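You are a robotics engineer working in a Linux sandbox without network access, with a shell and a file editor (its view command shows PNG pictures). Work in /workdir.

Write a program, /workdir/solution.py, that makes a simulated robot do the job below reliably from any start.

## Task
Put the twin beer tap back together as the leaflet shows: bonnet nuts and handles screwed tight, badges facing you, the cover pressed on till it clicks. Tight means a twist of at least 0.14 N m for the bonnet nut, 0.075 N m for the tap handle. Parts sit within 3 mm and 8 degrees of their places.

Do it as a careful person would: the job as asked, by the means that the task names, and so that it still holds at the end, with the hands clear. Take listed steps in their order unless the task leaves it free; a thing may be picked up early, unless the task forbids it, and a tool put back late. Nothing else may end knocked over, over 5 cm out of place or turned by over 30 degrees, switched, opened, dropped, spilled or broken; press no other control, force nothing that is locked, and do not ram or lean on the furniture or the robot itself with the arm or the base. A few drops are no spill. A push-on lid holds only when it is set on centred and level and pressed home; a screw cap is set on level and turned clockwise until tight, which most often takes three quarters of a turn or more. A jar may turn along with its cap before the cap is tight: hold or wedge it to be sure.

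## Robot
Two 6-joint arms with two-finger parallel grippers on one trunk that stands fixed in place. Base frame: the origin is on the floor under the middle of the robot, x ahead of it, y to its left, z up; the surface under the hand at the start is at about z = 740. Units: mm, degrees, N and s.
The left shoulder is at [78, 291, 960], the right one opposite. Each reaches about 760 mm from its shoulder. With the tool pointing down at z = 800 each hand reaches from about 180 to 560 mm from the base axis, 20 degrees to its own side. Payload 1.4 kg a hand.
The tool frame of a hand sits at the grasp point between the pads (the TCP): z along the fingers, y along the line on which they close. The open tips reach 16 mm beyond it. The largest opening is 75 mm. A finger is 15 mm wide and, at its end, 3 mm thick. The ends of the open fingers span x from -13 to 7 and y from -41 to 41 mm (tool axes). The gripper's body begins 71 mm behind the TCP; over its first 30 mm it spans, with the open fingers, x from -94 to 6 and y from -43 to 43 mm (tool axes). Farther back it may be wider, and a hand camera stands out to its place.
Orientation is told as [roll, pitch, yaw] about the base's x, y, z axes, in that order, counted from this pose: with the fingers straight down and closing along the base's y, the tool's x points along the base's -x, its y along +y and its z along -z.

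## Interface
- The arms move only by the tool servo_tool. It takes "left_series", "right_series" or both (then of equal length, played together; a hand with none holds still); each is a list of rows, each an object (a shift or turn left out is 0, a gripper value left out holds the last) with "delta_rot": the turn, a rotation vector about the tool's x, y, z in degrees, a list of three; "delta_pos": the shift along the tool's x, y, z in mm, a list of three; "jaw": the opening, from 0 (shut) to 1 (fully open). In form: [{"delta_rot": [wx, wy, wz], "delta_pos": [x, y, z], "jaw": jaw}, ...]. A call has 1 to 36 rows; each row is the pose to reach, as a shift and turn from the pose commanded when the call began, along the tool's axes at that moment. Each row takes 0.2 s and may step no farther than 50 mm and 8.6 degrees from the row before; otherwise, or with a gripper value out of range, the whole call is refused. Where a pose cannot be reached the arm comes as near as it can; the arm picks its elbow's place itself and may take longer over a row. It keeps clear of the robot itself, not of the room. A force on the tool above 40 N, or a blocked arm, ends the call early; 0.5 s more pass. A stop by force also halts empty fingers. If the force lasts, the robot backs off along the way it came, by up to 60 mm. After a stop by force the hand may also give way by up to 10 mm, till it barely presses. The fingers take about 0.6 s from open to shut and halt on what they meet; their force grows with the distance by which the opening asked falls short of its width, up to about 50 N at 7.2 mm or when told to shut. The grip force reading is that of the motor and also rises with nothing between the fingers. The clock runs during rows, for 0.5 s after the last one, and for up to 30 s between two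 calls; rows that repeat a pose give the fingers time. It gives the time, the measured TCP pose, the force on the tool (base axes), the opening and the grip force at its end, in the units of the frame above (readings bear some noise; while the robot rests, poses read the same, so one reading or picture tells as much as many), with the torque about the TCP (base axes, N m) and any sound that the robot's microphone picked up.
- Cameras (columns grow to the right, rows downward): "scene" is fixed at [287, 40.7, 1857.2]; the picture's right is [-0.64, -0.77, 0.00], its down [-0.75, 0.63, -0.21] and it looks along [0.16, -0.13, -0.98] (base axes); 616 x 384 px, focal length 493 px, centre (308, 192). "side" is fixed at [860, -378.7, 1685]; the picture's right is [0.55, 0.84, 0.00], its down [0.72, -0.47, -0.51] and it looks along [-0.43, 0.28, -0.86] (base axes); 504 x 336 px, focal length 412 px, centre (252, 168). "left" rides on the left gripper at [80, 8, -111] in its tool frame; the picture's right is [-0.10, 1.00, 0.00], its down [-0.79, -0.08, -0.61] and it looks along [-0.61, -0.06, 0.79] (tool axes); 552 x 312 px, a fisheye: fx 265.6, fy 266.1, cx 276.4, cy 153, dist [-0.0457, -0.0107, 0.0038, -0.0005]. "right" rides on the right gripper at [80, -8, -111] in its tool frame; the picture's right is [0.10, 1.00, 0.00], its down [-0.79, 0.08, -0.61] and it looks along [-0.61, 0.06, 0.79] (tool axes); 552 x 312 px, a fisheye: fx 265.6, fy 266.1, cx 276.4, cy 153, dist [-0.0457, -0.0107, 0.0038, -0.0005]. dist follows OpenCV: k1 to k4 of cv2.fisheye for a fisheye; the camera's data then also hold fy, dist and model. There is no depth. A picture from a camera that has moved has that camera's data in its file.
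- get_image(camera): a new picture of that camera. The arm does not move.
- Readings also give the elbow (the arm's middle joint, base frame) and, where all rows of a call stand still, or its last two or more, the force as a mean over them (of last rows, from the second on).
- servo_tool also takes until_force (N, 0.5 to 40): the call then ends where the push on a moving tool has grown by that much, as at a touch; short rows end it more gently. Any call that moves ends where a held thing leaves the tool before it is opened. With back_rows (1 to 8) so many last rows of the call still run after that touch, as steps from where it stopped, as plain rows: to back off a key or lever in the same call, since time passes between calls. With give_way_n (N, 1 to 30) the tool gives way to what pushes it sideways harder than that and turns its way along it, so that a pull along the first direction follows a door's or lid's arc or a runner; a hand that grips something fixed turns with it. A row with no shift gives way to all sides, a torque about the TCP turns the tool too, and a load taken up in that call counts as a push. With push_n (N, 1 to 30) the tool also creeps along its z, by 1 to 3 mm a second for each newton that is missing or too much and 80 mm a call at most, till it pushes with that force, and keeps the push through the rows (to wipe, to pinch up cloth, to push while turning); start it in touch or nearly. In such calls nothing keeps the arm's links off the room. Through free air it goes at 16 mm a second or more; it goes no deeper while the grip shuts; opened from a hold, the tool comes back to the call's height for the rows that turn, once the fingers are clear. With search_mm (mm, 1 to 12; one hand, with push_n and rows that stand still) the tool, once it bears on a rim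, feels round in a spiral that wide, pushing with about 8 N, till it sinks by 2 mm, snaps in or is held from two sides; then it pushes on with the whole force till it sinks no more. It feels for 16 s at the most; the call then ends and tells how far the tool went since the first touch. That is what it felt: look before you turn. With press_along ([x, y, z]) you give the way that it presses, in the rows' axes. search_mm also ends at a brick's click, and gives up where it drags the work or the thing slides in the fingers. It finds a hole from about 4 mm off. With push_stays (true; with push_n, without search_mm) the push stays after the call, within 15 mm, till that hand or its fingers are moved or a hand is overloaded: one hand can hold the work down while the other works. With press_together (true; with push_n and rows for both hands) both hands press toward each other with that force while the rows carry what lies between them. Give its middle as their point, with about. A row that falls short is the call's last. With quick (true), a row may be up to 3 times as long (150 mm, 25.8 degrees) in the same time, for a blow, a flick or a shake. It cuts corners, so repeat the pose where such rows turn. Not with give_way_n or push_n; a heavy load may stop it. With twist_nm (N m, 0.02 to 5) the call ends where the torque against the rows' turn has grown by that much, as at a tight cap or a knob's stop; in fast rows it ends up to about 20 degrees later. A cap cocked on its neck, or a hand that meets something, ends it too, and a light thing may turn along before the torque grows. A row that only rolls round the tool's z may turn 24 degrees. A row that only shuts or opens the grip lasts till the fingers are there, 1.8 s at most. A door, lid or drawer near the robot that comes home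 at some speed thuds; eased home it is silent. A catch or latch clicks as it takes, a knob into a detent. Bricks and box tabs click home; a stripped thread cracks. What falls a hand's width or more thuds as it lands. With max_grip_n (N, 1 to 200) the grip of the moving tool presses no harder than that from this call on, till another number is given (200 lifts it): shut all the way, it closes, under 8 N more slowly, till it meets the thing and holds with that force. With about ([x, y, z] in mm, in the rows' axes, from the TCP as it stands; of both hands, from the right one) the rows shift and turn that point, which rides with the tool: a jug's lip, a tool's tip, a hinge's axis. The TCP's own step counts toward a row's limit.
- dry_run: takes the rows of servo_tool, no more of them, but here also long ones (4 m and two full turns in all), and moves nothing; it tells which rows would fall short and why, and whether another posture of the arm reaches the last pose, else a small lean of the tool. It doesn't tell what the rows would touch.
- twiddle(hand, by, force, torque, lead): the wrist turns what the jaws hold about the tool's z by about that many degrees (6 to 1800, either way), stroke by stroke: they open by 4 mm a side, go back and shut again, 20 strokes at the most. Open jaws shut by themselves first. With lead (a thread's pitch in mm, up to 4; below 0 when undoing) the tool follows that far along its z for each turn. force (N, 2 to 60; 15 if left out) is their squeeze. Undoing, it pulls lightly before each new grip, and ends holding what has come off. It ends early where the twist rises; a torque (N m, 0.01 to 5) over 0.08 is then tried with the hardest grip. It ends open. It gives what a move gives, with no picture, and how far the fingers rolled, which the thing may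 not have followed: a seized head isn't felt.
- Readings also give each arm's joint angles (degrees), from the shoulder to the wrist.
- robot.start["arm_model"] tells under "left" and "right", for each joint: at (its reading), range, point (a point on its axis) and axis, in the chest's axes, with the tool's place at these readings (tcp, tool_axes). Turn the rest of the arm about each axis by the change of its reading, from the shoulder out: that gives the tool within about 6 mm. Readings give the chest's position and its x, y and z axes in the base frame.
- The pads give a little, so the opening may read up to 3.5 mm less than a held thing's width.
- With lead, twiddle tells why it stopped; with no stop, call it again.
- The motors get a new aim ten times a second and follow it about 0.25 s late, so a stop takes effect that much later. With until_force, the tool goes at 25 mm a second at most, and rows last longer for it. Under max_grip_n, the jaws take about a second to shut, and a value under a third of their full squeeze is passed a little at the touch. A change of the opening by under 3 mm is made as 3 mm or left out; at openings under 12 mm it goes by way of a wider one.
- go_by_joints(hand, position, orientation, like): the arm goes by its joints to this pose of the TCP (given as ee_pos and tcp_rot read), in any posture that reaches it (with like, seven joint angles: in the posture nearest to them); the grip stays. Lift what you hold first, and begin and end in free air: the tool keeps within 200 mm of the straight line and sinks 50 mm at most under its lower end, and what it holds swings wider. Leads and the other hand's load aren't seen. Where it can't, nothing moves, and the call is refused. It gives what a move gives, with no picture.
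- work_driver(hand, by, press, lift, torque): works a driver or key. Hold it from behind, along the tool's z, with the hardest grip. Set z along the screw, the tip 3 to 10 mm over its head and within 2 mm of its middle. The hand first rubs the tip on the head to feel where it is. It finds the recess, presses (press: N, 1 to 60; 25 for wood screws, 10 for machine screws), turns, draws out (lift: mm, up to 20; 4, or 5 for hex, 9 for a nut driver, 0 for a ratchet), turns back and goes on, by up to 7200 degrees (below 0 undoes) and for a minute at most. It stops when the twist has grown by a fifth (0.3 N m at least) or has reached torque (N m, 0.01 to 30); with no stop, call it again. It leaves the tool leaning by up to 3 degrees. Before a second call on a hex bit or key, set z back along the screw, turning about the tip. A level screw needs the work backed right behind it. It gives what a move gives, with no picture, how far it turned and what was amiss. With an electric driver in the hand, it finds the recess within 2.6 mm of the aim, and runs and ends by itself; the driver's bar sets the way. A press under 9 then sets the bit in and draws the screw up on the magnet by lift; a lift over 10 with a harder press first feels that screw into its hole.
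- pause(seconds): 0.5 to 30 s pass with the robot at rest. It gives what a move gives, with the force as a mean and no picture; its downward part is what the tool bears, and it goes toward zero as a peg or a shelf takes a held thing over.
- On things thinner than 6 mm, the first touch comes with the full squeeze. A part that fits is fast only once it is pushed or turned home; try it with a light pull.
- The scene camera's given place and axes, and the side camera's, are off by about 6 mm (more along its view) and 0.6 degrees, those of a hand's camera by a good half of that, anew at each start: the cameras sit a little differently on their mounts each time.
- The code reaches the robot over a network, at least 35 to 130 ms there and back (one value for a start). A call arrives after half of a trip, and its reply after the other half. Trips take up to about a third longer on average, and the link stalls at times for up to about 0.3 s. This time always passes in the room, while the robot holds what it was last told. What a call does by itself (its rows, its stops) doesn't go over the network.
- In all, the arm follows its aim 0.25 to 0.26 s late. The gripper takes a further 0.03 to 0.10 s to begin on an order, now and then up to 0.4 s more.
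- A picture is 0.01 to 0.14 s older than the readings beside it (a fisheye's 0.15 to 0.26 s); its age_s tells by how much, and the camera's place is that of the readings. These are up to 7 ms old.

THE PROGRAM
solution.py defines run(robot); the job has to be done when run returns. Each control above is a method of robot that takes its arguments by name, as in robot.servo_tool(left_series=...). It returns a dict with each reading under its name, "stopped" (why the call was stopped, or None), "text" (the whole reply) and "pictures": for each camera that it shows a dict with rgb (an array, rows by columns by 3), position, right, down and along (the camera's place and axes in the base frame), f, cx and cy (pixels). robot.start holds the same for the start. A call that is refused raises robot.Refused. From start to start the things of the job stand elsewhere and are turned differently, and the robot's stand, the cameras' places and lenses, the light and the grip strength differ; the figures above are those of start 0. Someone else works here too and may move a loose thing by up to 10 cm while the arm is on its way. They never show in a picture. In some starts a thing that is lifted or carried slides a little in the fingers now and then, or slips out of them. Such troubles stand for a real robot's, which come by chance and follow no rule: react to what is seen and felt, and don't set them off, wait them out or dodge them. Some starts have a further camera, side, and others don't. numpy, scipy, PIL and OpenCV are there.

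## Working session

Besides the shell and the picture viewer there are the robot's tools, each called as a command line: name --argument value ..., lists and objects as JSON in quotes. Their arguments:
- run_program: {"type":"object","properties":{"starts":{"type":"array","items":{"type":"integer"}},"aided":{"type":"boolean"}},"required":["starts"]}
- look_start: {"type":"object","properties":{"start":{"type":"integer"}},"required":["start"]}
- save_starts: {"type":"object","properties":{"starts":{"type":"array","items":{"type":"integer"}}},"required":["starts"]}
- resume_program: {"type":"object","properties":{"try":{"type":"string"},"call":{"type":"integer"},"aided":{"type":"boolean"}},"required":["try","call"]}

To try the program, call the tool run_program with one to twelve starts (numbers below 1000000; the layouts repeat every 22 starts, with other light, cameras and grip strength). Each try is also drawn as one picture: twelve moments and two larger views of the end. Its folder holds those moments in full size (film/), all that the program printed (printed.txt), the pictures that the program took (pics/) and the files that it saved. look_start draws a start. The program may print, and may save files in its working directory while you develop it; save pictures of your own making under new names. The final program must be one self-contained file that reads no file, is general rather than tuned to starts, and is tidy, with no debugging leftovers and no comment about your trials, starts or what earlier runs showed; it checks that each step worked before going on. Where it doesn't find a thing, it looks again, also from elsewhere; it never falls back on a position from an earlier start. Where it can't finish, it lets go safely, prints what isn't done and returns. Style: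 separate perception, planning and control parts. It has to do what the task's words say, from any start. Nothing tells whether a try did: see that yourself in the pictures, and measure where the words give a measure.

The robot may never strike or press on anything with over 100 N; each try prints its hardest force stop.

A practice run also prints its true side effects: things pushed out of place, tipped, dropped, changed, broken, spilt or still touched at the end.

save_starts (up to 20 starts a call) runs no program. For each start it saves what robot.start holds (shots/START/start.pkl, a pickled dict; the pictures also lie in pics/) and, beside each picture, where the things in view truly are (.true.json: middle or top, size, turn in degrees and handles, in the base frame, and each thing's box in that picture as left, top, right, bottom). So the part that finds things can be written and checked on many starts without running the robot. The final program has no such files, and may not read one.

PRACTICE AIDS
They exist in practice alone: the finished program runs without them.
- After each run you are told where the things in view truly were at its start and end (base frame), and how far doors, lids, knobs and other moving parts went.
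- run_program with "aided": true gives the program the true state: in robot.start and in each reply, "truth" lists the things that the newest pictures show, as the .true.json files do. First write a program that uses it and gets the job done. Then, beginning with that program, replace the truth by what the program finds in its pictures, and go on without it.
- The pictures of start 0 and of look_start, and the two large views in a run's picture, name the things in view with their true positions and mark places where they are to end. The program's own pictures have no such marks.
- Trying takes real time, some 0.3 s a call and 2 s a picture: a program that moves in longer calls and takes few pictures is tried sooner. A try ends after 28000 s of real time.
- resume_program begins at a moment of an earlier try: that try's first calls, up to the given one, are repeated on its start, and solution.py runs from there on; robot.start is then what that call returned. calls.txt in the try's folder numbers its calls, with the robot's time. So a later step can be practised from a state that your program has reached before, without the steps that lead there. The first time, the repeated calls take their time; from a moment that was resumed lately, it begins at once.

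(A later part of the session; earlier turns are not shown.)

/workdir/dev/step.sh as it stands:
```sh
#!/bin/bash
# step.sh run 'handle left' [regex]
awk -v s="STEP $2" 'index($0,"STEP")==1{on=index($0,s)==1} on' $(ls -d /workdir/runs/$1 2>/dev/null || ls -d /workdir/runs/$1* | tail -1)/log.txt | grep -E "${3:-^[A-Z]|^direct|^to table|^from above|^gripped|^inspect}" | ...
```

```bash
cd /workdir && dev/step.sh 063_start11 'friction ring right' '^(Route|TROUBLE|TRY|T |refind|RED|SLID|STROKE|RESISTS)' 150 | head -90; grep -n -E "^(STEP|TROUBLE|Route)" runs/063_start11/log.txt | cut -c1-150 | sed -n '12,70p'
```

```text
Route fric fit 0.89 ('right',10,10) [-182.0,-72.0,4.0] 0
T 59 - fit 0.85 off [-107.2,-2.8,-114.0] tilt 1 F [2,1,0] true -113.8 t0 e-t [-14,-4,0] ([-12,-2],0)
T 60 - fit 0.81 off [-107.2,-2.7,-113.9] tilt 1 F [0,0,2] true -113.8 t0 e-t [-14,-4,0] ([-12,-2],0)
T 61 H fit 0.77 off [-109.3,-2.4,-69.2] tilt 0 F [0,0,-3] true -69.8 t0 e-t [-14,-3,0] ([-12,-2],0)
T 62 H fit 0.79 off [0.4,1.8,53.1] tilt 1 F [-5,-2,-1] true 52.2 t1 e-t [-14,-4,0] ([-12,-2],0)
TRY edge friction ring 0 0
T 63 H fit 0.78 off [-9.0,-1.2,39.1] tilt 0 F [6,2,1] true 38.2 t1 e-t [-14,-3,0] ([-12,-2],0)
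T 64 H fit 0.77 off [-9.4,-0.3,39.4] tilt 0 F [0,0,-2] true 39.2 t1 e-t [-14,-3,0] ([-12,-2],0)
T 65 H fit 0.77 off [-8.6,1.8,40.6] tilt 0 F [-2,-1,-1] true 40.2 t1 e-t [-14,-3,0] ([-12,-2],0)
T 66 H fit 0.77 off [-7.5,2.8,37.3] tilt 1 F [-4,0,6] true 36.2 t1 e-t [-14,-4,0] ([-12,-2],1)
TRY edge friction ring 0 0
T 67 H fit 0.77 off [-8.8,2.4,40.8] tilt 0 F [2,2,2] true 40.2 t1 e-t [-13,-3,0] ([-12,-2],0)
T 68 H fit 0.77 off [-8.2,1.7,41.0] tilt 0 F [-3,-2,-1] true 41.2 t1 e-t [-14,-4,0] ([-12,-2],0)
T 69 H fit 0.78 off [-8.6,0.6,37.2] tilt 0 F [-4,-2,6] true 37.2 t1 e-t [-14,-4,0] ([-12,-2],2)
TRY edge friction ring -1.2 0
T 70 H fit 0.76 off [-10.2,-0.1,40.8] tilt 0 F [3,2,1] true 40.2 t1 e-t [-14,-4,0] ([-12,-2],0)
T 71 H fit 0.77 off [-10.1,0.2,40.7] tilt 0 F [-3,-2,-1] true 40.2 t1 e-t [-14,-3,0] ([-12,-2],0)
T 72 H fit 0.77 off [-8.0,2.9,37.3] tilt 1 F [-5,-2,4] true 36.2 t1 e-t [-14,-4,0] ([-12,-2],1)
TRY edge friction ring 1.2 0
T 73 H fit 0.78 off [-7.4,3.4,41.4] tilt 0 F [0,0,1] true 41.2 t1 e-t [-14,-3,0] ([-12,-2],0)
T 74 H fit 0.77 off [-8.2,2.2,40.1] tilt 0 F [-1,-1,0] true 39.2 t1 e-t [-14,-3,0] ([-12,-2],0)
T 75 H fit 0.77 off [-7.5,2.5,37.1] tilt 1 F [2,1,11] true 36.2 t1 e-t [-14,-3,0] ([-12,-2],2)
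TRY edge friction ring 0 1
T 76 H fit 0.77 off [-9.6,1.7,41.3] tilt 0 F [1,0,1] true 41.2 t0 e-t [-14,-3,0] ([-12,-2],0)
T 77 H fit 0.77 off [-9.3,3.4,37.1] tilt 1 F [-4,-2,8] true 36.2 t1 e-t [-14,-3,0] ([-12,-2],2)
TRY edge friction ring 0 -1
T 78 H fit 0.77 off [-8.6,2.6,40.2] tilt 0 F [0,0,1] true 40.2 t1 e-t [-14,-4,0] ([-12,-2],0)
T 79 H fit 0.78 off [-8.1,0.5,40.0] tilt 0 F [1,1,1] true 39.2 t1 e-t [-14,-3,0] ([-12,-2],0)
T 80 H fit 0.78 off [-7.8,-0.3,37.0] tilt 1 F [-3,-1,8] true 36.2 t1 e-t [-14,-4,0] ([-12,-2],1)
TRY edge friction ring -2.4 0
T 81 H fit 0.77 off [-11.8,-0.4,38.4] tilt 0 F [1,0,-1] true 38.2 t0 e-t [-14,-3,0] ([-12,-2],0)
T 82 H fit 0.78 off [-11.8,0.7,40.8] tilt 0 F [6,2,0] true 40.2 t1 e-t [-14,-4,0] ([-12,-2],0)
T 83 H fit 0.78 off [-10.1,1.7,37.0] tilt 1 F [2,2,7] true 36.2 t1 e-t [-14,-3,0] ([-12,-2],1)
TRY edge friction ring 2.4 0
T 84 H fit 0.78 off [-5.6,1.9,42.1] tilt 0 F [0,0,2] true 41.2 t1 e-t [-14,-4,0] ([-12,-2],0)
T 85 H fit 0.78 off [-5.2,2.4,40.5] tilt 0 F [-5,-2,-1] true 40.2 t1 e-t [-14,-3,0] ([-12,-2],0)
T 86 H fit 0.78 off [-5.2,2.3,40.5] tilt 0 F [0,-1,1] true 40.2 t1 e-t [-14,-3,1] ([-12,-2],0)
T 87 H fit 0.78 off [-7.2,3.2,37.1] tilt 1 F [-4,-2,7] true 36.2 t1 e-t [-14,-3,0] ([-12,-2],1)
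TRY edge friction ring -1.2 -1
T 88 H fit 0.78 off [-9.1,0.9,39.8] tilt 0 F [-2,-1,-1] true 39.2 t1 e-t [-14,-4,0] ([-12,-2],0)
T 89 H fit 0.77 off [-9.6,0.1,37.1] tilt 1 F [-1,0,7] true 36.2 t1 e-t [-14,-3,0] ([-12,-2],1)
TRY edge friction ring 1.2 1
T 90 H fit 0.77 off [-9.1,3.1,40.5] tilt 0 F [-4,-2,-1] true 40.2 t1 e-t [-14,-3,0] ([-12,-2],0)
T 91 H fit 0.78 off [-8.2,3.3,37.0] tilt 0 F [-2,-1,8] true 36.2 t1 e-t [-14,-3,0] ([-12,-2],1)
TRY edge friction ring -1.2 1
T 92 H fit 0.77 off [-10.7,2.4,38.4] tilt 0 F [4,2,1] true 38.2 t1 e-t [-14,-3,0] ([-12,-2],0)
T 93 H fit 0.77 off [-8.9,3.7,37.1] tilt 1 F [1,2,6] true 36.2 t2 e-t [-13,-3,0] ([-12,-2],2)
TRY edge friction ring 1.2 -1
T 94 H fit 0.78 off [-7.0,1.3,41.6] tilt 0 F [0,1,2] true 41.2 t1 e-t [-13,-3,0] ([-12,-2],0)
T 95 H fit 0.78 off [-6.1,-0.4,37.1] tilt 1 F [-1,0,9] true 36.2 t1 e-t [-14,-4,0] ([-12,-2],1)
TRY edge friction ring -3.6 0
T 96 H fit 0.76 off [-12.3,-1.3,37.8] tilt 0 F [2,0,-2] true 37.2 t1 e-t [-14,-3,0] ([-12,-2],0)
T 97 H fit 0.77 off [-11.5,-0.8,40.3] tilt 0 F [-1,-1,-1] true 40.2 t1 e-t [-14,-3,0] ([-12,-2],0)
T 98 H fit 0.77 off [-11.7,0.4,40.7] tilt 0 F [-1,0,-1] true 40.2 t1 e-t [-14,-3,0] ([-12,-2],0)
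T 99 H fit 0.77 off [-11.1,2.2,37.1] tilt 1 F [-4,-2,1] true 36.2 t1 e-t [-14,-3,0] ([-12,-2],1)
TRY edge friction ring 3.6 0
T 100 H fit 0.78 off [-6.0,3.9,40.4] tilt 0 F [1,1,1] true 40.2 t1 e-t [-13,-4,-1] ([-12,-2],0)
T 101 H fit 0.78 off [-4.5,2.9,40.1] tilt 0 F [-5,-2,-1] true 40.2 t1 e-t [-14,-4,0] ([-12,-2],0)
T 102 H fit 0.78 off [-4.5,2.8,40.2] tilt 0 F [-5,-2,-1] true 40.2 t1 e-t [-14,-4,0] ([-12,-2],0)
T 103 H fit 0.77 off [-6.1,2.2,37.1] tilt 0 F [-3,-2,8] true 36.2 t1 e-t [-14,-3,0] ([-12,-2],1)
TROUBLE friction ring right the friction ring does not go into its place
Route fric fit 0.71 ('right',10,10) [-234.0,61.0,4.0] 0
T 104 - fit 0.85 off [-159.1,131.7,-113.9] tilt 1 F [1,2,0] true -113.8 t0 e-t [-12,-2,0] ([-12,-2],0)
T 105 - fit 0.83 off [-158.8,131.6,-113.9] tilt 1 F [0,-1,2] true -113.8 t0 e-t [-12,-2,0] ([-12,-2],0)
T 106 H fit 0.76 off [-160.3,131.2,-71.1] tilt 1 F [0,0,-3] true -71.8 t0 e-t [-13,-3,0] ([-12,-2],0)
T 107 H fit 0.77 off [-0.2,0.3,54.2] tilt 0 F [-4,-2,-1] true 53.2 t0 e-t [-15,-3,0] ([-12,-2],0)
TRY edge friction ring 0 0
T 108 H fit 0.77 off [-9.5,1.3,39.2] tilt 0 F [0,0,-1] true 38.2 t1 e-t [-14,-4,1] ([-12,-2],0)
T 109 H fit 0.77 off [-7.4,2.9,37.9] tilt 1 F [-4,-1,7] true 36.2 t1 e-t [-14,-4,1] ([-12,-2],2)
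TRY edge friction ring 0 0
T 110 H fit 0.77 off [-8.3,2.5,41.3] tilt 0 F [1,0,2] true 40.2 t1 e-t [-15,-4,0] ([-12,-2],0)
T 111 H fit 0.77 off [-9.5,2.0,40.2] tilt 0 F [1,1,2] true 39.2 t1 e-t [-15,-4,1] ([-12,-2],0)
T 112 H fit 0.78 off [-7.8,1.9,38.1] tilt 1 F [-5,-2,7] true 37.2 t1 e-t [-14,-4,1] ([-12,-2],2)
TRY edge friction ring -1.2 0
T 113 H fit 0.76 off [-9.9,1.1,40.3] tilt 0 F [2,0,1] true 39.2 t1 e-t [-14,-4,1] ([-12,-2],0)
T 114 H fit 0.76 off [-9.0,0.9,38.0] tilt 1 F [-1,0,8] true 37.2 t1 e-t [-14,-5,1] ([-12,-2],1)
TRY edge friction ring 1.2 0
T 115 H fit 0.76 off [-7.5,2.0,41.7] tilt 0 F [0,0,2] true 40.2 t1 e-t [-15,-4,1] ([-12,-2],0)
T 116 H fit 0.77 off [-7.9,3.6,38.0] tilt 0 F [-3,-1,9] true 37.2 t1 e-t [-14,-4,1] ([-12,-2],1)
TRY edge friction ring 0 1
T 117 H fit 0.78 off [-9.2,2.6,39.1] tilt 0 F [4,2,1] true 37.2 t1 e-t [-14,-4,1] ([-12,-2],0)
T 118 H fit 0.78 off [-8.1,3.1,38.0] tilt 1 F [-5,-2,7] true 36.2 t1 e-t [-15,-4,1] ([-12,-2],1)
TRY edge friction ring 0 -1
T 119 H fit 0.78 off [-8.5,2.3,42.6] tilt 0 F [0,0,2] true 41.2 t1 e-t [-14,-4,1] ([-12,-2],0)
T 120 H fit 0.77 off [-8.7,0.1,40.3] tilt 0 F [0,0,0] true 39.2 t1 e-t [-14,-4,1] ([-12,-2],0)
T 121 H fit 0.77 off [-6.8,0.5,38.0] tilt 1 F [-4,-2,9] true 36.2 t1 e-t [-14,-4,1] ([-12,-2],1)
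TRY edge friction ring -2.4 0
T 122 H fit 0.78 off [-10.2,-0.5,38.4] tilt 0 F [2,0,0] true 37.2 t1 e-t [-15,-4,0] ([-12,-2],0)
T 123 H fit 0.77 off [-10.7,-0.6,38.9] tilt 0 F [4,0,-1] true 37.2 t1 e-t [-14,-4,1] ([-12,-2],0)
T 124 H fit 0.77 off [-9.3,0.8,38.1] tilt 1 F [-6,-2,3] true 36.2 t1 e-t [-14,-4,1] ([-12,-2],1)
414:Route ball fit 0.66 ('right', 10, 10) [-34.0, -271.0, 48.0] 0
466:STEP friction ring left
475:Route fric fit 2.17 ('left', 50, 50) [-51.0, -3.0, 10.0] 0
532:STEP friction ring right
540:Route fric fit 0.89 ('right', 10, 10) [-182.0, -72.0, 4.0] 0
852:TROUBLE friction ring right the friction ring does not go into its place
872:Route fric fit 0.71 ('right', 10, 10) [-234.0, 61.0, 4.0] 0
1159:TROUBLE friction ring right the friction ring does not go into its place
1180:Route fric fit 0.74 ('right', 10, 10) [-232.0, 64.0, 4.0] 1
1486:TROUBLE friction ring right the friction ring does not go into its place
1506:Route fric fit 0.78 ('right', 11, 10) [-234.0, 61.0, 4.0] 1
1798:TROUBLE friction ring right the friction ring does not go into its place
1818:Route fric fit 0.84 ('right', 10, 10) [-235.0, 63.0, 4.0] 1
2149:TROUBLE friction ring right the friction ring is not on its place
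2165:Route fric rest 5.15 ('right', 15, 10) [-88.0, 104.0, 10.0] 89
2210:Route fric fit 2.18 ('left', 10, 80) [-237.0, 61.0, 10.0] 90
2406:TROUBLE friction ring right the friction ring is not on its place
2426:Route fric fit 1.07 ('right', 31, 30) [-152.0, 3.0, 4.0] 1
2504:TROUBLE friction ring right the friction ring is not on its place
2521:Route fric fit 1.98 ('right', 35, 60) [-94.0, -143.0, 9.0] 32
2607:STEP bonnet nut left
2618:Route bonn fit 1.4 ('left', 20, 20) [46.0, 122.0, 21.0] 12
2870:STEP bonnet nut right
2879:Route bonn fit 2.23 ('right', 20, 20) [-308.0, -35.0, 17.0] 1
3037:STEP handle left
3048:Route hand fit 0.61 ('left', 6, 80) [-81.0, 347.0, 19.0] 86
3204:STEP handle right
3213:Route hand fit 0.68 ('right', 27, 60) [-218.0, -322.0, 11.0] 87
3281:TROUBLE handle right the handle sits askew
3282:Route hand fit 0.51 ('left', 57, 50) [-83.0, -70.0, 182.0] 10
3289:TROUBLE handle right the handle is no longer where it was
3307:Route hand fit 2.93 ('right', 28, 60) [17.0, -298.0, 10.0] 87
3487:TROUBLE handle right the handle did not come tight
3616:TROUBLE handle right the handle did not come tight
3627:TROUBLE handle right the handle sits askew
3628:Route hand fit 0.65 ('right', 60, 50) [-82.0, -72.0, 179.0] 10
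3824:TROUBLE handle right the handle did not come tight
3835:TROUBLE handle right the handle sits askew
3836:Route hand fit 0.67 ('right', 61, 50) [-84.0, -72.0, 180.0] 11
4035:TROUBLE handle right the handle did not come tight
4167:TROUBLE handle right the handle did not come tight
4301:TROUBLE handle right the handle did not come tight
4431:TROUBLE handle right the handle did not come tight
4567:TROUBLE handle right the handle did not come tight
4611:TROUBLE handle right the handle did not come tight
4624:TROUBLE handle right the handle is not on its place
4773:TROUBLE handle right no handle could be found
```

```bash
cd /workdir && sed -n '414,560p' runs/063_start11/log.txt | grep -E "^(T |improve|refind|Route|STEP|TRY)" | cut -c1-230 | grep -E "^(T |Route|STEP|refind|TRY)|right lever" | sed "s/'left board', 'right board'/B/; s/\.0//g" | head -70
```

```text
Route ball fit 0.66 ('right', 10, 10) [-34, -271, 48] 0
T 43 ball l - fit 0.56 off [41.5, -200.7, -67.3] tilt 1 F [4, -1, 0] true -67.2 t0 e-t [-14, -4, 0]
T 44 ball l - fit 0.60 off [41.5, -200.6, -67.3] tilt 1 F [0, 0, 2] true -67.2 t0 e-t [-14, -4, 0]
T 45 ball l H fit 0.57 off [40.4, -199.8, -27.5] tilt 1 F [0, -1, -2] true -28.2 t0 e-t [-15, -4, 0]
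T 46 ball l H fit 0.60 off [1.2, -1.6, 39.8] tilt 0 F [2, 2, -1] true 39.8 t1 e-t [-13, -3, 0]
TRY edge ball lever 0 0
T 47 ball l H fit 0.59 off [1, -0.8, 31.8] tilt 8 F [-1, -1, -1] true 30.8 t7 e-t [-13, -3, 0]
T 48 ball l H fit 0.61 off [-0.1, -0.7, 20.2] tilt 1 F [-6, -2, -1] true 19.8 t1 e-t [-14, -3, 0]
TRY lower ball lever 0 1 [0, 0, 0]
T 49 ball l H fit 0.65 off [1.2, 0.4, 0.1] tilt 1 F [-4, -2, -2] true -0.2 t0 e-t [-14, -3, -1]
T 50 ball l - fit 0.63 off [0.8, 0.2, -0.7] tilt 1 F [2, 1, -1] true -0.2 t0 e-t [-14, -3, -1]
STEP friction ring left
improve right doubt 2.3 ['tap', B, 'left lever', 'right lever'] [[386, 597], [48, 78], [66, 94], [17, 52], [34, 58]]
improve right doubt 2.3 ['tap', B, 'right lever'] [[386, 598], [48, 78], [66, 94], [34, 58]]
improve right doubt 2.1 ['tap', B, 'left lever', 'right lever'] [[231, 376], [19, 35], [29, 54], [0, 0], [0, 2]]
Route fric fit 2.17 ('left', 50, 50) [-51, -3, 10] 0
improve left doubt 3.4 ['tap', B, 'left lever', 'right lever', 'part'] [[419, 658], [9, 12], [50, 84], [35, 58], [10, 32], [67, 83]]
T 51 fricti - fit 0.80 off [24.8, -73.4, -108.3] tilt 1 F [-4, 5, 2] true -107.8 t0 e-t [-12, -4, 0] ('lev', [1, 2], 0)
improve left doubt 1.4 ['tap', B, 'left lever', 'right lever', 'part'] [[276, 433], [9, 12], [51, 75], [33, 60], [2, 12], [54, 80]]
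T 52 fricti - fit 0.68 off [24.4, -73.3, -108.1] tilt 1 F [-1, 0, 2] true -107.8 t0 e-t [-13, -4, 0] ('lev', [1, 2], 0)
improve left doubt 1.8 ['tap', B, 'left lever', 'right lever'] [[411, 650], [9, 12], [50, 85], [39, 65], [2, 19]]
T 53 fricti H fit 0.64 off [24.5, -73.3, -65.2] tilt 0 F [0, 1, -2] true -64.8 t0 e-t [-13, -4, 0] ('lev', [1, 2], 0)
improve left doubt 2.5 ['tap', B, 'left lever', 'right lever'] [[341, 538], [0, 0], [38, 56], [64, 138], [45, 102]]
T 54 fricti H fit 0.77 off [-1.8, 0.9, 54.6] tilt 0 F [0, -1, 1] true 54.2 t0 e-t [-13, -4, 0] ('lev', [1, 1], 0)
TRY edge friction ring 0 0
improve left doubt 1 ['tap', B, 'left lever', 'right lever'] [[370, 582], [0, 0], [42, 63], [63, 139], [42, 104]]
T 55 fricti H fit 0.75 off [0.7, -1.4, 41] tilt 0 F [-3, 2, 0] true 40.2 t0 e-t [-13, -4, 0] ('lev', [1, 1], 0)
improve left doubt 5.3 ['tap', B, 'left lever', 'right lever'] [[397, 614], [0, 0], [41, 61], [51, 127], [48, 103]]
T 56 fricti H fit 0.73 off [-0.2, -0.4, 28.9] tilt 1 F [0, 0, -1] true 28.2 t0 e-t [-13, -4, 0] ('lev', [1, 1], 0)
TRY lower friction ring 2 1 [0, 0, 0]
improve left doubt 5.5 ['tap', B, 'left lever', 'right lever'] [[380, 609], [0, 0], [40, 57], [45, 120], [43, 103]]
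improve left doubt 5.3 ['tap', B, 'right lever'] [[379, 609], [0, 0], [40, 57], [43, 103]]
T 57 fricti H fit 0.66 off [0.9, -0.9, 0.4] tilt 0 F [-2, 2, 0] true 0.2 t0 e-t [-13, -4, -1] ('lev', [1, 1], 0)
improve left doubt 2.9 ['tap', B, 'left lever', 'right lever', 'part'] [[338, 542], [0, 0], [38, 57], [47, 113], [49, 104], [56, 77]]
T 58 fricti - fit 0.72 off [0.8, -1, 0.4] tilt 1 F [-1, 0, -2] true 0.2 t0 e-t [-13, -4, 0] ('lev', [1, 1], 0)
STEP friction ring right
improve right doubt 1.8 ['tap', B, 'left lever', 'right lever'] [[37, 62], [40, 60], [97, 133], [19, 35], [0, 0]]
improve right doubt 1.8 ['tap', B, 'left lever', 'right lever'] [[120, 191], [2, 3], [45, 69], [0, 0], [0, 0]]
Route fric fit 0.89 ('right', 10, 10) [-182, -72, 4] 0
improve right doubt 2.1 ['tap', B, 'left lever', 'right lever', 'part'] [[302, 452], [0, 0], [29, 40], [0, 0], [57, 136], [75, 88]]
T 59 fricti - fit 0.85 off [-107.2, -2.8, -114] tilt 1 F [2, 1, 0] true -113.8 t0 e-t [-14, -4, 0] ('lev', [-12, -2], 0)
improve right doubt 1.2 ['tap', B, 'left lever', 'right lever', 'part'] [[296, 462], [0, 0], [28, 40], [0, 0], [54, 112], [74, 91]]
T 60 fricti - fit 0.81 off [-107.2, -2.7, -113.9] tilt 1 F [0, 0, 2] true -113.8 t0 e-t [-14, -4, 0] ('lev', [-12, -2], 0)
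improve right doubt 1.4 ['tap', B, 'left lever', 'right lever'] [[304, 460], [0, 0], [26, 38], [0, 0], [57, 135]]
T 61 fricti H fit 0.77 off [-109.3, -2.4, -69.2] tilt 0 F [0, 0, -3] true -69.8 t0 e-t [-14, -3, 0] ('lev', [-12, -2], 0)
```

```bash
cd /workdir && cat src/r_carry.py; sed -n '/^class Outline/,$p' src/c_fit.py
```

```text
# ----------------------------------------------------------------------------
# Control: taking a part, carrying it and setting it in place
# ----------------------------------------------------------------------------

DRAG_PUSH = 5.0


class Carry:
    """One part on its way, from the grasp to the release. Heights are those of its foot over its place."""

    FEELING = [(0, 0), (0, 0), (-1.2, 0), (1.2, 0), (0, 1), (0, -1), (-2.4, 0), (2.4, 0), (-1.2, -1), (1.2, 1),
               (-1.2, 1), (1.2, -1), (-3.6, 0), (3.6, 0)]

    def __init__(self, cell, part, route, fussy):
        self.cell, self.survey, self.arm = cell, cell.survey, cell.arms[route.pick.side]
        self.least_fit = 0.46 if fussy and part.kind is not LEVER else 0.4
        self.part, self.kind, self.pick, self.place = part, part.kind, route.pick, route.place
        self.lever, self.follow, self.drift = None, 0.0, np.zeros(3)
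        self.taken = self.at_seat = False
        self.aim_at("tap", self.place)

    def aim_at(self, base, place):
        """Makes the part's place that of this Hold, to be found by way of the thing `base`."""
        self.base, self.place = base, place
        self.target = self.survey.pose(base).inv @ place.tool @ place.grasp.pose.inv

    @property
    def pose(self):
        return self.survey.pose("part")

    @property
    def holding(self):
        return self.survey.holder is not None and self.arm.width > self.pick.grasp.width - 4.5

    def look(self, fresh=False, unseen=0.0):
        """Takes a picture and fits the part and the fixed things to it; gives the part's fit, or `unseen`."""
        survey, picture, clutter = self.survey, self.cell.picture(self.arm.side), self.cell.clutter(self.part)
        if not survey.holder:
            fits = survey.improve(picture, survey.known + ["part"], clutter)
        elif self.holding:
            fits = {"part": survey.check_hold(picture, fresh), **survey.improve(picture, survey.known, clutter)}
        else:
            raise Trouble("the %s slipped out of the fingers" % self.kind.name)
        snap(picture, self.survey, fits, self.kind)  # DBG
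        rep(self)  # DBG
        return fits.get("part", unseen)

    def approach(self, pictures):
        """Brings the open fingers round the part, checking on the way that it is still there."""
        arm, survey, pick, part = self.arm, self.survey, self.pick, self.part
        frame = pick.tool @ pick.grasp.pose.inv
        if part.kind not in LOOSE_KINDS:
            survey.follow(part.kind.shape, frame, [2, 2, 0.5, 2, 2, 2])
        else:
            survey.follow(part.kind.shape, frame, [3, 3, 0.4, 1, 1, 6] if part.still else [3, 3, 2, 5, 5, 5])
        for picture in pictures:
            survey.improve(picture, ["part"], self.cell.clutter(part))
        self.cell.park(self.cell.other(arm))
        arm.travel(arm.joints_for(pick.tool.shifted(pick.access)), self.cell.room(arm), pick.opening)
        for share in (1.0, 0.4):
            arm.move((self.pose @ pick.grasp.pose).shifted(share * pick.access), within=3)
            if self.look(unseen=1.0) < self.least_fit:
                raise Trouble("the %s is no longer where it was" % part.kind.name)
        tool = self.pose @ pick.grasp.pose
        arm.move(tool.shifted(0.1 * pick.access), within=1.0)
        arm.move(tool, within=1.2, step=3)
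        return tool

    def drag(self, pictures):
        """Presses the shut fingertips on the part and draws it over the table; gives the place where it should be now."""
        arm, shift = self.arm, self.place.tool.p - self.pick.tool.p
        tool, tip = self.approach(pictures), SHUT_TIPS.mean(0)
        line = [tool] + list(itertools.takewhile(arm.reaches, (tool.shifted(share * shift) for share in (0, *np.linspace(0, 1, 30), 1))))
        arm.send([arm.aim_for(pose, -DRAG_PUSH * UP, pose(tip)) for pose in line])
        arm.glide(line[-1].shifted(self.place.access))
        self.survey.strained(arm.side, 1)
        self.part.match = 0.5
        return self.pose.shifted(line[-1].p - tool.p)

    def take(self, pictures):
        arm, survey, grasp, kind = self.arm, self.survey, self.pick.grasp, self.kind
        tool = self.approach(pictures)
        arm.grip(0)
        dbg("gripped", arm.width, grasp.width)  # DBG
        if not -3.0 < arm.width - grasp.width < 2.5:
            arm.grip(self.pick.opening)
            arm.glide(tool.shifted(self.pick.access))
            raise Trouble("the fingers missed the %s" % kind.name)
        self.cell.parts.remove(self.part)
        self.taken = True
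        survey.hand_over(arm.side)
        survey.loosen_grip([1, 3, 1, 5, 4, 4] if kind is BADGE else [0.5, 3, 0.5, 3, 1, 3])
        survey.observe(lambda x: nudged_pose(survey.part_pose, survey.state("part", x))(grasp.centred)[:, 1],
                       [0.3] * len(grasp.centred))
        heights = np.linspace(0, kind.height, 5)
        arm.load = placed(np.array([(0, 0, z, kind.radius + 1) for z in heights]), survey.held)
        for offset in self.pick.legs:
            arm.glide(tool.shifted(offset))
        if self.look(fresh=True) < self.least_fit - 0.05:
            raise Trouble("the %s lies askew in the fingers" % kind.name)

    def tool_for(self, pose):
        """The pose of the tool that gives the held part this one, or, if the arm cannot do that, at least its foot."""
        held, planned = self.survey.held, self.place.tool.R
        wanted = swing(planned @ held.axis, pose.axis) @ planned if self.kind in LOOSE_KINDS else pose.R @ held.R.T
        for share in np.linspace(1, 0, 11):
            R = rotation(share * turn_of(wanted @ planned.T)) @ planned
            tool = Pose(pose.p - R @ held.p, R)
            if self.arm.reaches(tool):
                break
        return tool

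    @property
    def seat(self):
        return self.survey.pose(self.base) @ self.target

    @property
    def height(self):
        return self.pose.p[2] - self.seat.p[2]

    def station(self, height, ahead=0.0, tilt=0.0, across=0.0):
        """The part's pose near its place; `ahead` is away from the hand's camera, and a tilt lowers the near edge."""
        onward = unit((self.place.tool.axis - self.place.tool.R[:, 0]) * [1, 1, 0])
        sideways = cross(UP, onward)
        shift = height * UP + ahead * onward + across * sideways
        if self.follow:
            shift[:2] += self.follow * (self.survey.pose(self.lever)((0, 0, LEVER.height)) - self.seat.p)[:2]
        return self.seat.shifted(shift).turned(rotation(-tilt * sideways))

    def bring(self):
        self.arm.travel(self.arm.joints_for(self.tool_for(self.station(self.place.rise))), self.cell.room(self.arm))
        self.look()

    def hover(self, *station, within=1.2):
        """Holds the part at a station in free air, looking until the pictures agree."""
        self.drift = np.zeros(3)
        for _ in range(3):
            self.arm.move(self.tool_for(self.station(*station)))
            self.look()
            if norm((self.pose.p - self.station(*station).p) * [1, 1, 0.4]) < within:
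                break

    def stroke(self, keys):
        """Runs through (rows, pose of the part, downward push) in one go, and looks where the part has got to."""
        aims = [self.arm.aim]
        for rows, pose, push in keys:
            start, goal = aims[-1], self.arm.aim_for(self.tool_for(pose.shifted(-self.drift)), -push * UP, pose.p)
            aims += [start.toward(goal, (k + 1) / rows) for k in range(rows)]
        self.arm.send(aims[1:])
        self.survey.strained(self.arm.side, 2)
        self.look()

    def drag_in(self, edge, tilt, lead, across, sway=3.0, pull=4.0):
        """Sets the part down tilted and a little too far, and drags it back, swaying, till its low edge is caught."""
        self.hover(edge + 5, lead, tilt, across, within=2.0)
        keys = [(4, self.station(edge - 3, lead, tilt, across), 0.0)]
        for k, share in enumerate(np.minimum(np.arange(1, 9) / 6, 1)):
            keys.append((2, self.station(edge - 3 - share, lead - (lead + pull) * share, tilt, sway * (-1) ** k), 3 * share))
        for k, share in enumerate(np.linspace(1, 0, 7)):
            keys.append((2, self.station(edge - 4, -pull * share, tilt * max(0, 1.2 * share - 0.2), sway * share * (-1) ** k), 3.0))
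        self.stroke(keys)

    def work_down(self, height, sway=2.0, rows=24, ahead=0.0, across=0.0):
        """Lowers the part to this height while circling, so that it finds its way past edges."""
        start, keys = self.height, []
        for k in range(1, rows + 1):
            x, y, _ = circle(6)[k % 6] * sway * min(1.0, (rows - k) / 6)
            keys.append((1, self.station(start + (height - start) * min(1.0, 1.5 * k / rows), ahead + x, 0, across + y), 0.0))
        self.stroke(keys)

    def lift_to(self, height):
        self.arm.glide(self.tool_for(self.station(height)), step=3)
        self.survey.strained(self.arm.side, 1)

    def pass_edge(self, edge, ahead, across):
        """Tries to get the part's foot past an edge at this height; tells whether it did."""
        tilt = ENTRY_TILTS.get(self.kind)
        past = edge - (2.3 if tilt else 4.0)
        dbg("TRY edge", self.kind.name, ahead, across)  # DBG
        if tilt:
            self.drag_in(edge, tilt, 1.5 + ahead, across)
        else:
            self.hover(edge + 3, ahead, 0, across, within=1.0)
            self.work_down(edge - 5.5, 1.5, 18, ahead, across)
        if self.height > past and (self.height < edge - 0.8 or self.kind is LEVER):
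            self.work_down(max(edge - 8, -1), 1.5, 18)
        return self.height < past

    @property
    def aside(self):
        """How far the part's foot is off the line on which it should come down."""
        return (self.pose.p - self.station(self.height).p) * [1, 1, 0]

    def lower(self, height, slack):
        """Works the part down till it is within `slack` of this height, making up for the arm's drifting off the line."""
        for deeper, sway in ((1, 2), (4, 3), (7, 3), (7, 4)):
            dbg("TRY lower", self.kind.name, height, deeper, self.drift)  # DBG
            self.work_down(height - deeper, sway)
            if self.height < height + slack:
                break
            self.drift = np.clip(self.drift + 0.8 * self.aside * (norm(self.aside) > 1.5), -6, 6)

    def insert(self, side):
        """Sets the part on its seat or on the start of its thread, feeling for the way ever farther from the likely one."""
        kind = self.kind
        edge, self.lever, self.at_seat = ENTRY_HEIGHTS[kind] - SEAT_HEIGHTS[kind], side + " lever", True
        for ahead, across in self.FEELING:
            self.follow = {FRICTION_RING: 1.0, NUT: 0.5, HANDLE: 1.0}.get(kind, 0.0)
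            if kind is NUT:
                self.hover(edge - kind.height + 7, ahead, 0, across)
                self.lower(edge - kind.height - 4, 3.0)
                entered = self.height < edge - kind.height - 1
            else:
                entered = self.pass_edge(edge, ahead, across)
            if entered:
                self.follow = 0.0
                if kind is NUT:
                    self.hover(THREAD_LENGTH + 6)
                if kind not in (COVER, SEAT_RING):
                    self.lower({NUT: THREAD_LENGTH - 2, HANDLE: THREAD_LENGTH, FRICTION_RING: 2.0}.get(kind, 0.0), 2.5 + 0.5 * (kind is NUT))
                on_the_rim = kind is NUT and self.height > THREAD_LENGTH + 1.3 and norm(self.aside) > 3
                if self.height < (edge - 9 if kind is FRICTION_RING else TOO_HIGH[kind] + 2) and not on_the_rim:
                    return
            self.lift_to(edge + 8 - kind.height * (kind is NUT))
        raise Trouble("the %s does not go into its place" % kind.name)

    def set_down(self):
        """Lowers the part on to the table."""
        self.hover(6.0, within=2.5)
        self.arm.glide(self.tool_for(self.station(0.5)), step=3)

    def give_up(self, side):
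        """Takes a part that is still held away from its place, and leaves it where it can be taken again."""
        if self.holding and norm(self.aside) < 30:
            self.arm.glide(self.arm.pose.shifted(UP * max(0.0, self.place.rise - self.height)))
        if self.holding:
            self.at_seat = False
            if self.kind in LOOSE_KINDS:
                self.lay_down()
            else:
                self.put_back(side)
            self.release()

    def put_back(self, side):
        """Sets a lever or a badge back into the rack on the board of this side."""
        rack, depth = self.cell.racked[self.kind, side], RACK_DEPTHS[self.kind]
        self.aim_at(side + " board", self.pick)
        self.target = min((racked(self.kind, side) @ turn for turn in symmetries_of(self.kind, False, 180)),
                          key=lambda pose: norm(pose.R - self.target.R))
        self.bring()
        for ahead, across in self.FEELING:
            if self.pass_edge(depth, ahead, across):
                self.lower(0.0, 2.5)
                break
            self.lift_to(depth + 8)
        self.cell.parts.append(rack)

    def lay_down(self):
        """Takes the part to a free spot on the table, or back, in the attitude in which it was found."""
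        arm, held, room = self.arm, self.survey.held, self.cell.room(self.arm)
        reach, options = Reach(self.survey, arm.side, room), [(6.0, self.pick.tool.shifted(2 * UP))]
        for spot, turn in itertools.product(free_spots(self.survey, room, self.kind, arm.side), range(0, 360, 20)):
            R = rz(turn) @ self.pick.tool.R
            lowest = (held(np.concatenate(self.kind.shape.hulls)) @ R.T)[:, 2].min()
            tool = Pose(spot + UP * max(2 - lowest, FINGER_TIP + 3), R)
            options.append((reach.along(tool, [45 * UP], arm.width + 12) + reach.posture(tool), tool))
        for cost, tool in sorted(options, key=first)[:8]:
            if cost < np.inf:
                with suppress(Trouble):
                    arm.travel(arm.joints_for(tool.shifted(45 * UP)), room)
                    arm.glide(tool, step=6)
                    break
            if not self.holding:
                break

    def release(self):
        """Opens the fingers and draws the hand away."""
        arm, tool = self.arm, self.arm.pose
        self.survey.hand_over(None)
        arm.grip(self.place.opening)
        arm.load = np.zeros((0, 4))
        upright_handle = self.kind is HANDLE and self.pose.axis[2] > 0.7
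        arm.glide(tool.shifted(-50 * tool.axis if upright_handle else self.place.access))
        self.survey.strained(arm.side, 1)
        self.survey.loosen("part", [1, 1, 1.5, 3, 3, 3])
class Outline:
    """Edge points of one thing in one picture, linearised about the thing's pose in the camera's frame."""

    def __init__(self, picture, points, tangents, pose, weight=1.0, masked=True):
        self.picture, self.pose = picture, pose
        seen = pose(points)
        uv = picture.lens(seen)
        keep = look_up(picture.free if masked else picture.inside, uv) > 0.9
        seen, self.uv = seen[keep], uv[keep]
        slope = np.stack([picture.lens(seen + 0.01 * axis) - self.uv for axis in np.eye(3)], -1) / 0.01
        along = np.einsum("nij,nj->ni", slope, tangents[keep] @ pose.R.T)
        self.normals = unit(along[:, ::-1] * [1, -1])
        self.jacobian = np.concatenate([slope, np.radians(np.cross((seen - pose.p)[:, None], slope))], 2)
        self.weight = np.minimum(np.linalg.norm(along, axis=1) / 1.2, 1.0) * weight

    def profiles(self, reach, step):
        offsets = np.arange(-reach, reach + 1e-6, step)
        uv = self.uv[:, None] + offsets[None, :, None] * self.normals[:, None]
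        return offsets, self.picture.edge_strength(uv, self.normals[:, None])

    def edges_near(self, reach):
        """Offsets along the normals, and how likely an edge lies at each (zero except at peaks)."""
        offsets, strength = self.profiles(reach, 0.5)
        before, here, after = strength[:, :-2], strength[:, 1:-1], strength[:, 2:]
        peak = (here > before) & (here >= after)
        fine = 0.25 * (after - before) / np.maximum(2 * here - before - after, 1e-6)
        return offsets[1:-1] + np.where(peak, fine, 0), np.where(peak, here ** 2 / (here ** 2 + 0.04 ** 2), 0)


def twist_between(a, b):
    spin = b.R @ a.R.T
    return np.r_[b.p - a.p, np.degrees([spin[2, 1] - spin[1, 2], spin[0, 2] - spin[2, 0], spin[1, 0] - spin[0, 1]]) / 2]


def linearised(poses_of, outlines_of, x):
    """The outlines at state x, and how the pixels of each move as x changes."""
    poses = poses_of(x)
    outlines = outlines_of(x, poses)
    nudged = [poses_of(x + 1e-3 * axis) for axis in np.eye(len(x))]
    return outlines, [o.jacobian @ np.array([twist_between(poses[i], n[i]) for n in nudged]).T * 1e3
                      for i, o in enumerate(outlines)]


def edge_doubt(poses_of, outlines_of, mean, covariance):
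    """By how many pixels the edges may be off; None if too few are in view."""
    J = np.concatenate(linearised(poses_of, outlines_of, mean)[1]).reshape(-1, len(mean))
    return float(np.sqrt(((J @ covariance) * J).sum(1).mean())) if len(J) > 40 else None


def search_edges(poses_of, outlines_of, mean, covariance, effort=1.0):
    """A state near which model edges lie on picture edges, found by random tries that narrow down."""
    random, root = np.random.default_rng(0), np.linalg.cholesky(covariance)
    x, best = np.array(mean, float), np.zeros((1, len(mean)))
    for blur, shrink, count in ((3.5, 1.1, 6000), (2.5, 0.4, 3000), (1.8, 0.2, 2000), (1.2, 0.08, 2000)):
        outlines, slopes = linearised(poses_of, outlines_of, x)
        count = round(count * effort)
        tries = best[random.integers(len(best), size=count)] + shrink * random.standard_normal((count, len(x)))
        steps, scores = (mean - x + tries @ root.T).astype(np.float32), -0.004 * (tries ** 2).sum(1)
        thin = slice(None, None, sum(len(o.uv) for o in outlines) // 700 + 1)
        for o, J in zip(outlines, slopes):
            if len(o.uv):
                direction = np.round(np.arctan2(o.normals[thin, 1], o.normals[thin, 0]) * 8 / np.pi).astype(int) % 8
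                u, v = (np.clip(steps @ J[thin, k].T.astype(np.float32) + np.float32(o.uv[thin, k] + 0.5), 0,
                                o.picture.free.shape[1 - k] - 1).astype(np.int32) for k in (0, 1))
                scores += o.picture.edge_maps(blur)[direction, v, u] @ o.weight[thin]
        best = tries[np.argsort(-scores)[:8]]
        x = mean + root @ best[0]
    return x


def fit_edges(poses_of, outlines_of, mean, information, spreads, start=None):
    """Finds the state at which model edges lie on picture edges, under a Gaussian prior.

    poses_of(x) gives each thing's pose in its camera's frame and outlines_of(x, poses) their Outlines.
    The spreads (pixels) narrow from round to round.
    Returns the state, its information matrix and, for each outline, (its weight on edges, its whole weight).
    """
    x = np.array(mean if start is None else start, float)
    posterior, support = information, []
    for spread in spreads:
        outlines, slopes = linearised(poses_of, outlines_of, x)
        J = np.concatenate([np.einsum("ni,nij->nj", o.normals, slope) for o, slope in zip(outlines, slopes)])
        weight = np.concatenate([o.weight for o in outlines])
        if len(J) < 8:
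            return x, information, [(0.0, 0.0)] * len(outlines)
        offsets, likely = (np.concatenate(part) for part in zip(*(o.edges_near(2.5 * spread + 1) for o in outlines)))
        step = np.zeros(len(x))
        for _ in range(6):
            share = likely * np.exp(-0.5 * ((offsets - (J @ step)[:, None]) / spread) ** 2)
            total = share.sum(1)
            found = total / (total + 0.15)
            pull = found * weight / spread ** 2 / 3
            posterior = information + J.T @ (J * pull[:, None])
            target = (share * offsets).sum(1) / (total + 1e-9)
            step = np.linalg.solve(posterior, J.T @ (pull * target) + information @ (mean - x))
        x = x + step
        ends = np.cumsum([len(o.uv) for o in outlines])[:-1]
        support = [(float(a @ b), float(b.sum())) for a, b in zip(np.split(found, ends), np.split(weight, ends))]
    return x, posterior, support


def information_of(*deviations):
    return np.diag(1.0 / np.concatenate([np.atleast_1d(d) for d in deviations]).astype(float) ** 2)


def nudged_pose(pose, x):
    """The pose shifted by x[:3] and turned about its own origin by x[3:6]."""
    return Pose(pose.p + x[:3], rotation(x[3:6]) @ pose.R)
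```

```bash
cd /workdir && cat dev/show.py; rm -f v/a.png; dev/py show.py 063_start11 54,56,58,62,63,66 0 3; grep -h "'lev'" runs/06[03]_start*/log.txt | grep -o "('lev', \[[^]]*\], [0-9None]*)" | sed "s/('lev', //; s/[][),]//g" | awk '{e=sqrt($1*$1+$2*$2)-$3; e=e<0?-e:e; h[int(e/2)*2]++} END{for(k in h)print k,h[k]}' | sort -n; for r in runs/06[03]_start* runs/056_start*; do echo -n "$r: "; awk '/^STEP/{s=$2$3$4; n=0} /^T .*fricti H/&&s~/friction/{n++; if(n==2){match($0,/\(.lev.*/); printf "%s ", substr($0,RSTART+8)}}' $r/log.txt; echo; done
```

```text
from lib import *
# show.py [run prefix|-] [first] [last] [cols]
a=sys.argv[1:]+['-','1','999','4'][len(sys.argv)-1:]
f=(glob.glob('/workdir/runs/'+a[0]) or sorted(glob.glob('/workdir/runs/'+('' if a[0]=='-' else a[0])+'*')))[-1]
ims=[np.array(Image.open(n)) for n in sorted(glob.glob(f+'/s_*.png')) if (int(n[-7:-4]) in map(int,a[1].split(',')) if ',' in a[1] else int(a[1])<=int(n[-7:-4])<=int(a[2]))][-12:]
sheet(ims,min(int(a[3]),len(ims)),'/workdir/v/a.png')
0 373
2 258
4 56
6 11
10 61
12 167
14 14
76 16
80 21
82 3
84 4
86 19
88 22
90 21
92 27
94 13
96 8
runs/060_start1: [-2, 3], 0) [1, 0], 0) 
runs/060_start16: [-1, 3], 0) [-1, 0], 0) 
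runs/060_start18: icti H fit 0.80 off [-0.6, 0.1, 35.3] tilt 90 F [1, -2, -2] true 24.7 t90 e-t [1, -2, -1] 
runs/060_start20: [0, 1], 0) [-2, -1], 0) 
runs/060_start5: icti H fit 0.83 off [4.2, 3.8, 34.9] tilt 89 F [3, 1, 0] true 20.7 t88 e-t [-8, 0, -1] [-3, -1], 0) 
runs/060_start7: [0, 1], 0) [2, 0], 0) 
runs/063_start11: [1, 1], 0) [-12, -2], 0) 
runs/063_start18: icti H fit 0.83 off [-1.1, 2.9, 31.1] tilt 90 F [3, -3, -2] true 17.7 t89 e-t [1, 0, -1] 
runs/063_start19: [-1, 2], 0) [0, -1], 0) 
runs/063_start21: 
runs/063_start4: [0, 0], 0) 
runs/063_start8: [2, 1], 0) [-1, 1], 0) 
runs/056_start1: [-1, 2], 0) 
runs/056_start12: [-1, 2], 0) [-1, -1], 0) 
runs/056_start16: [-1, 2], 0) [0, -1], 0) 
runs/056_start18: icti H fit 0.80 off [2.2, -1.3, 33.5] tilt 90 F [2, -3, -1] true 18.7 t91 e-t [1, 0, 0] 
runs/056_start5: [-2, 1], 0) icti H fit 0.72 off [-0.7, 0.7, 37.3] tilt 0 F [3, -2, -1] true 36.0 t1 e-t [-8, 1, 1] 
runs/056_start7: 
```

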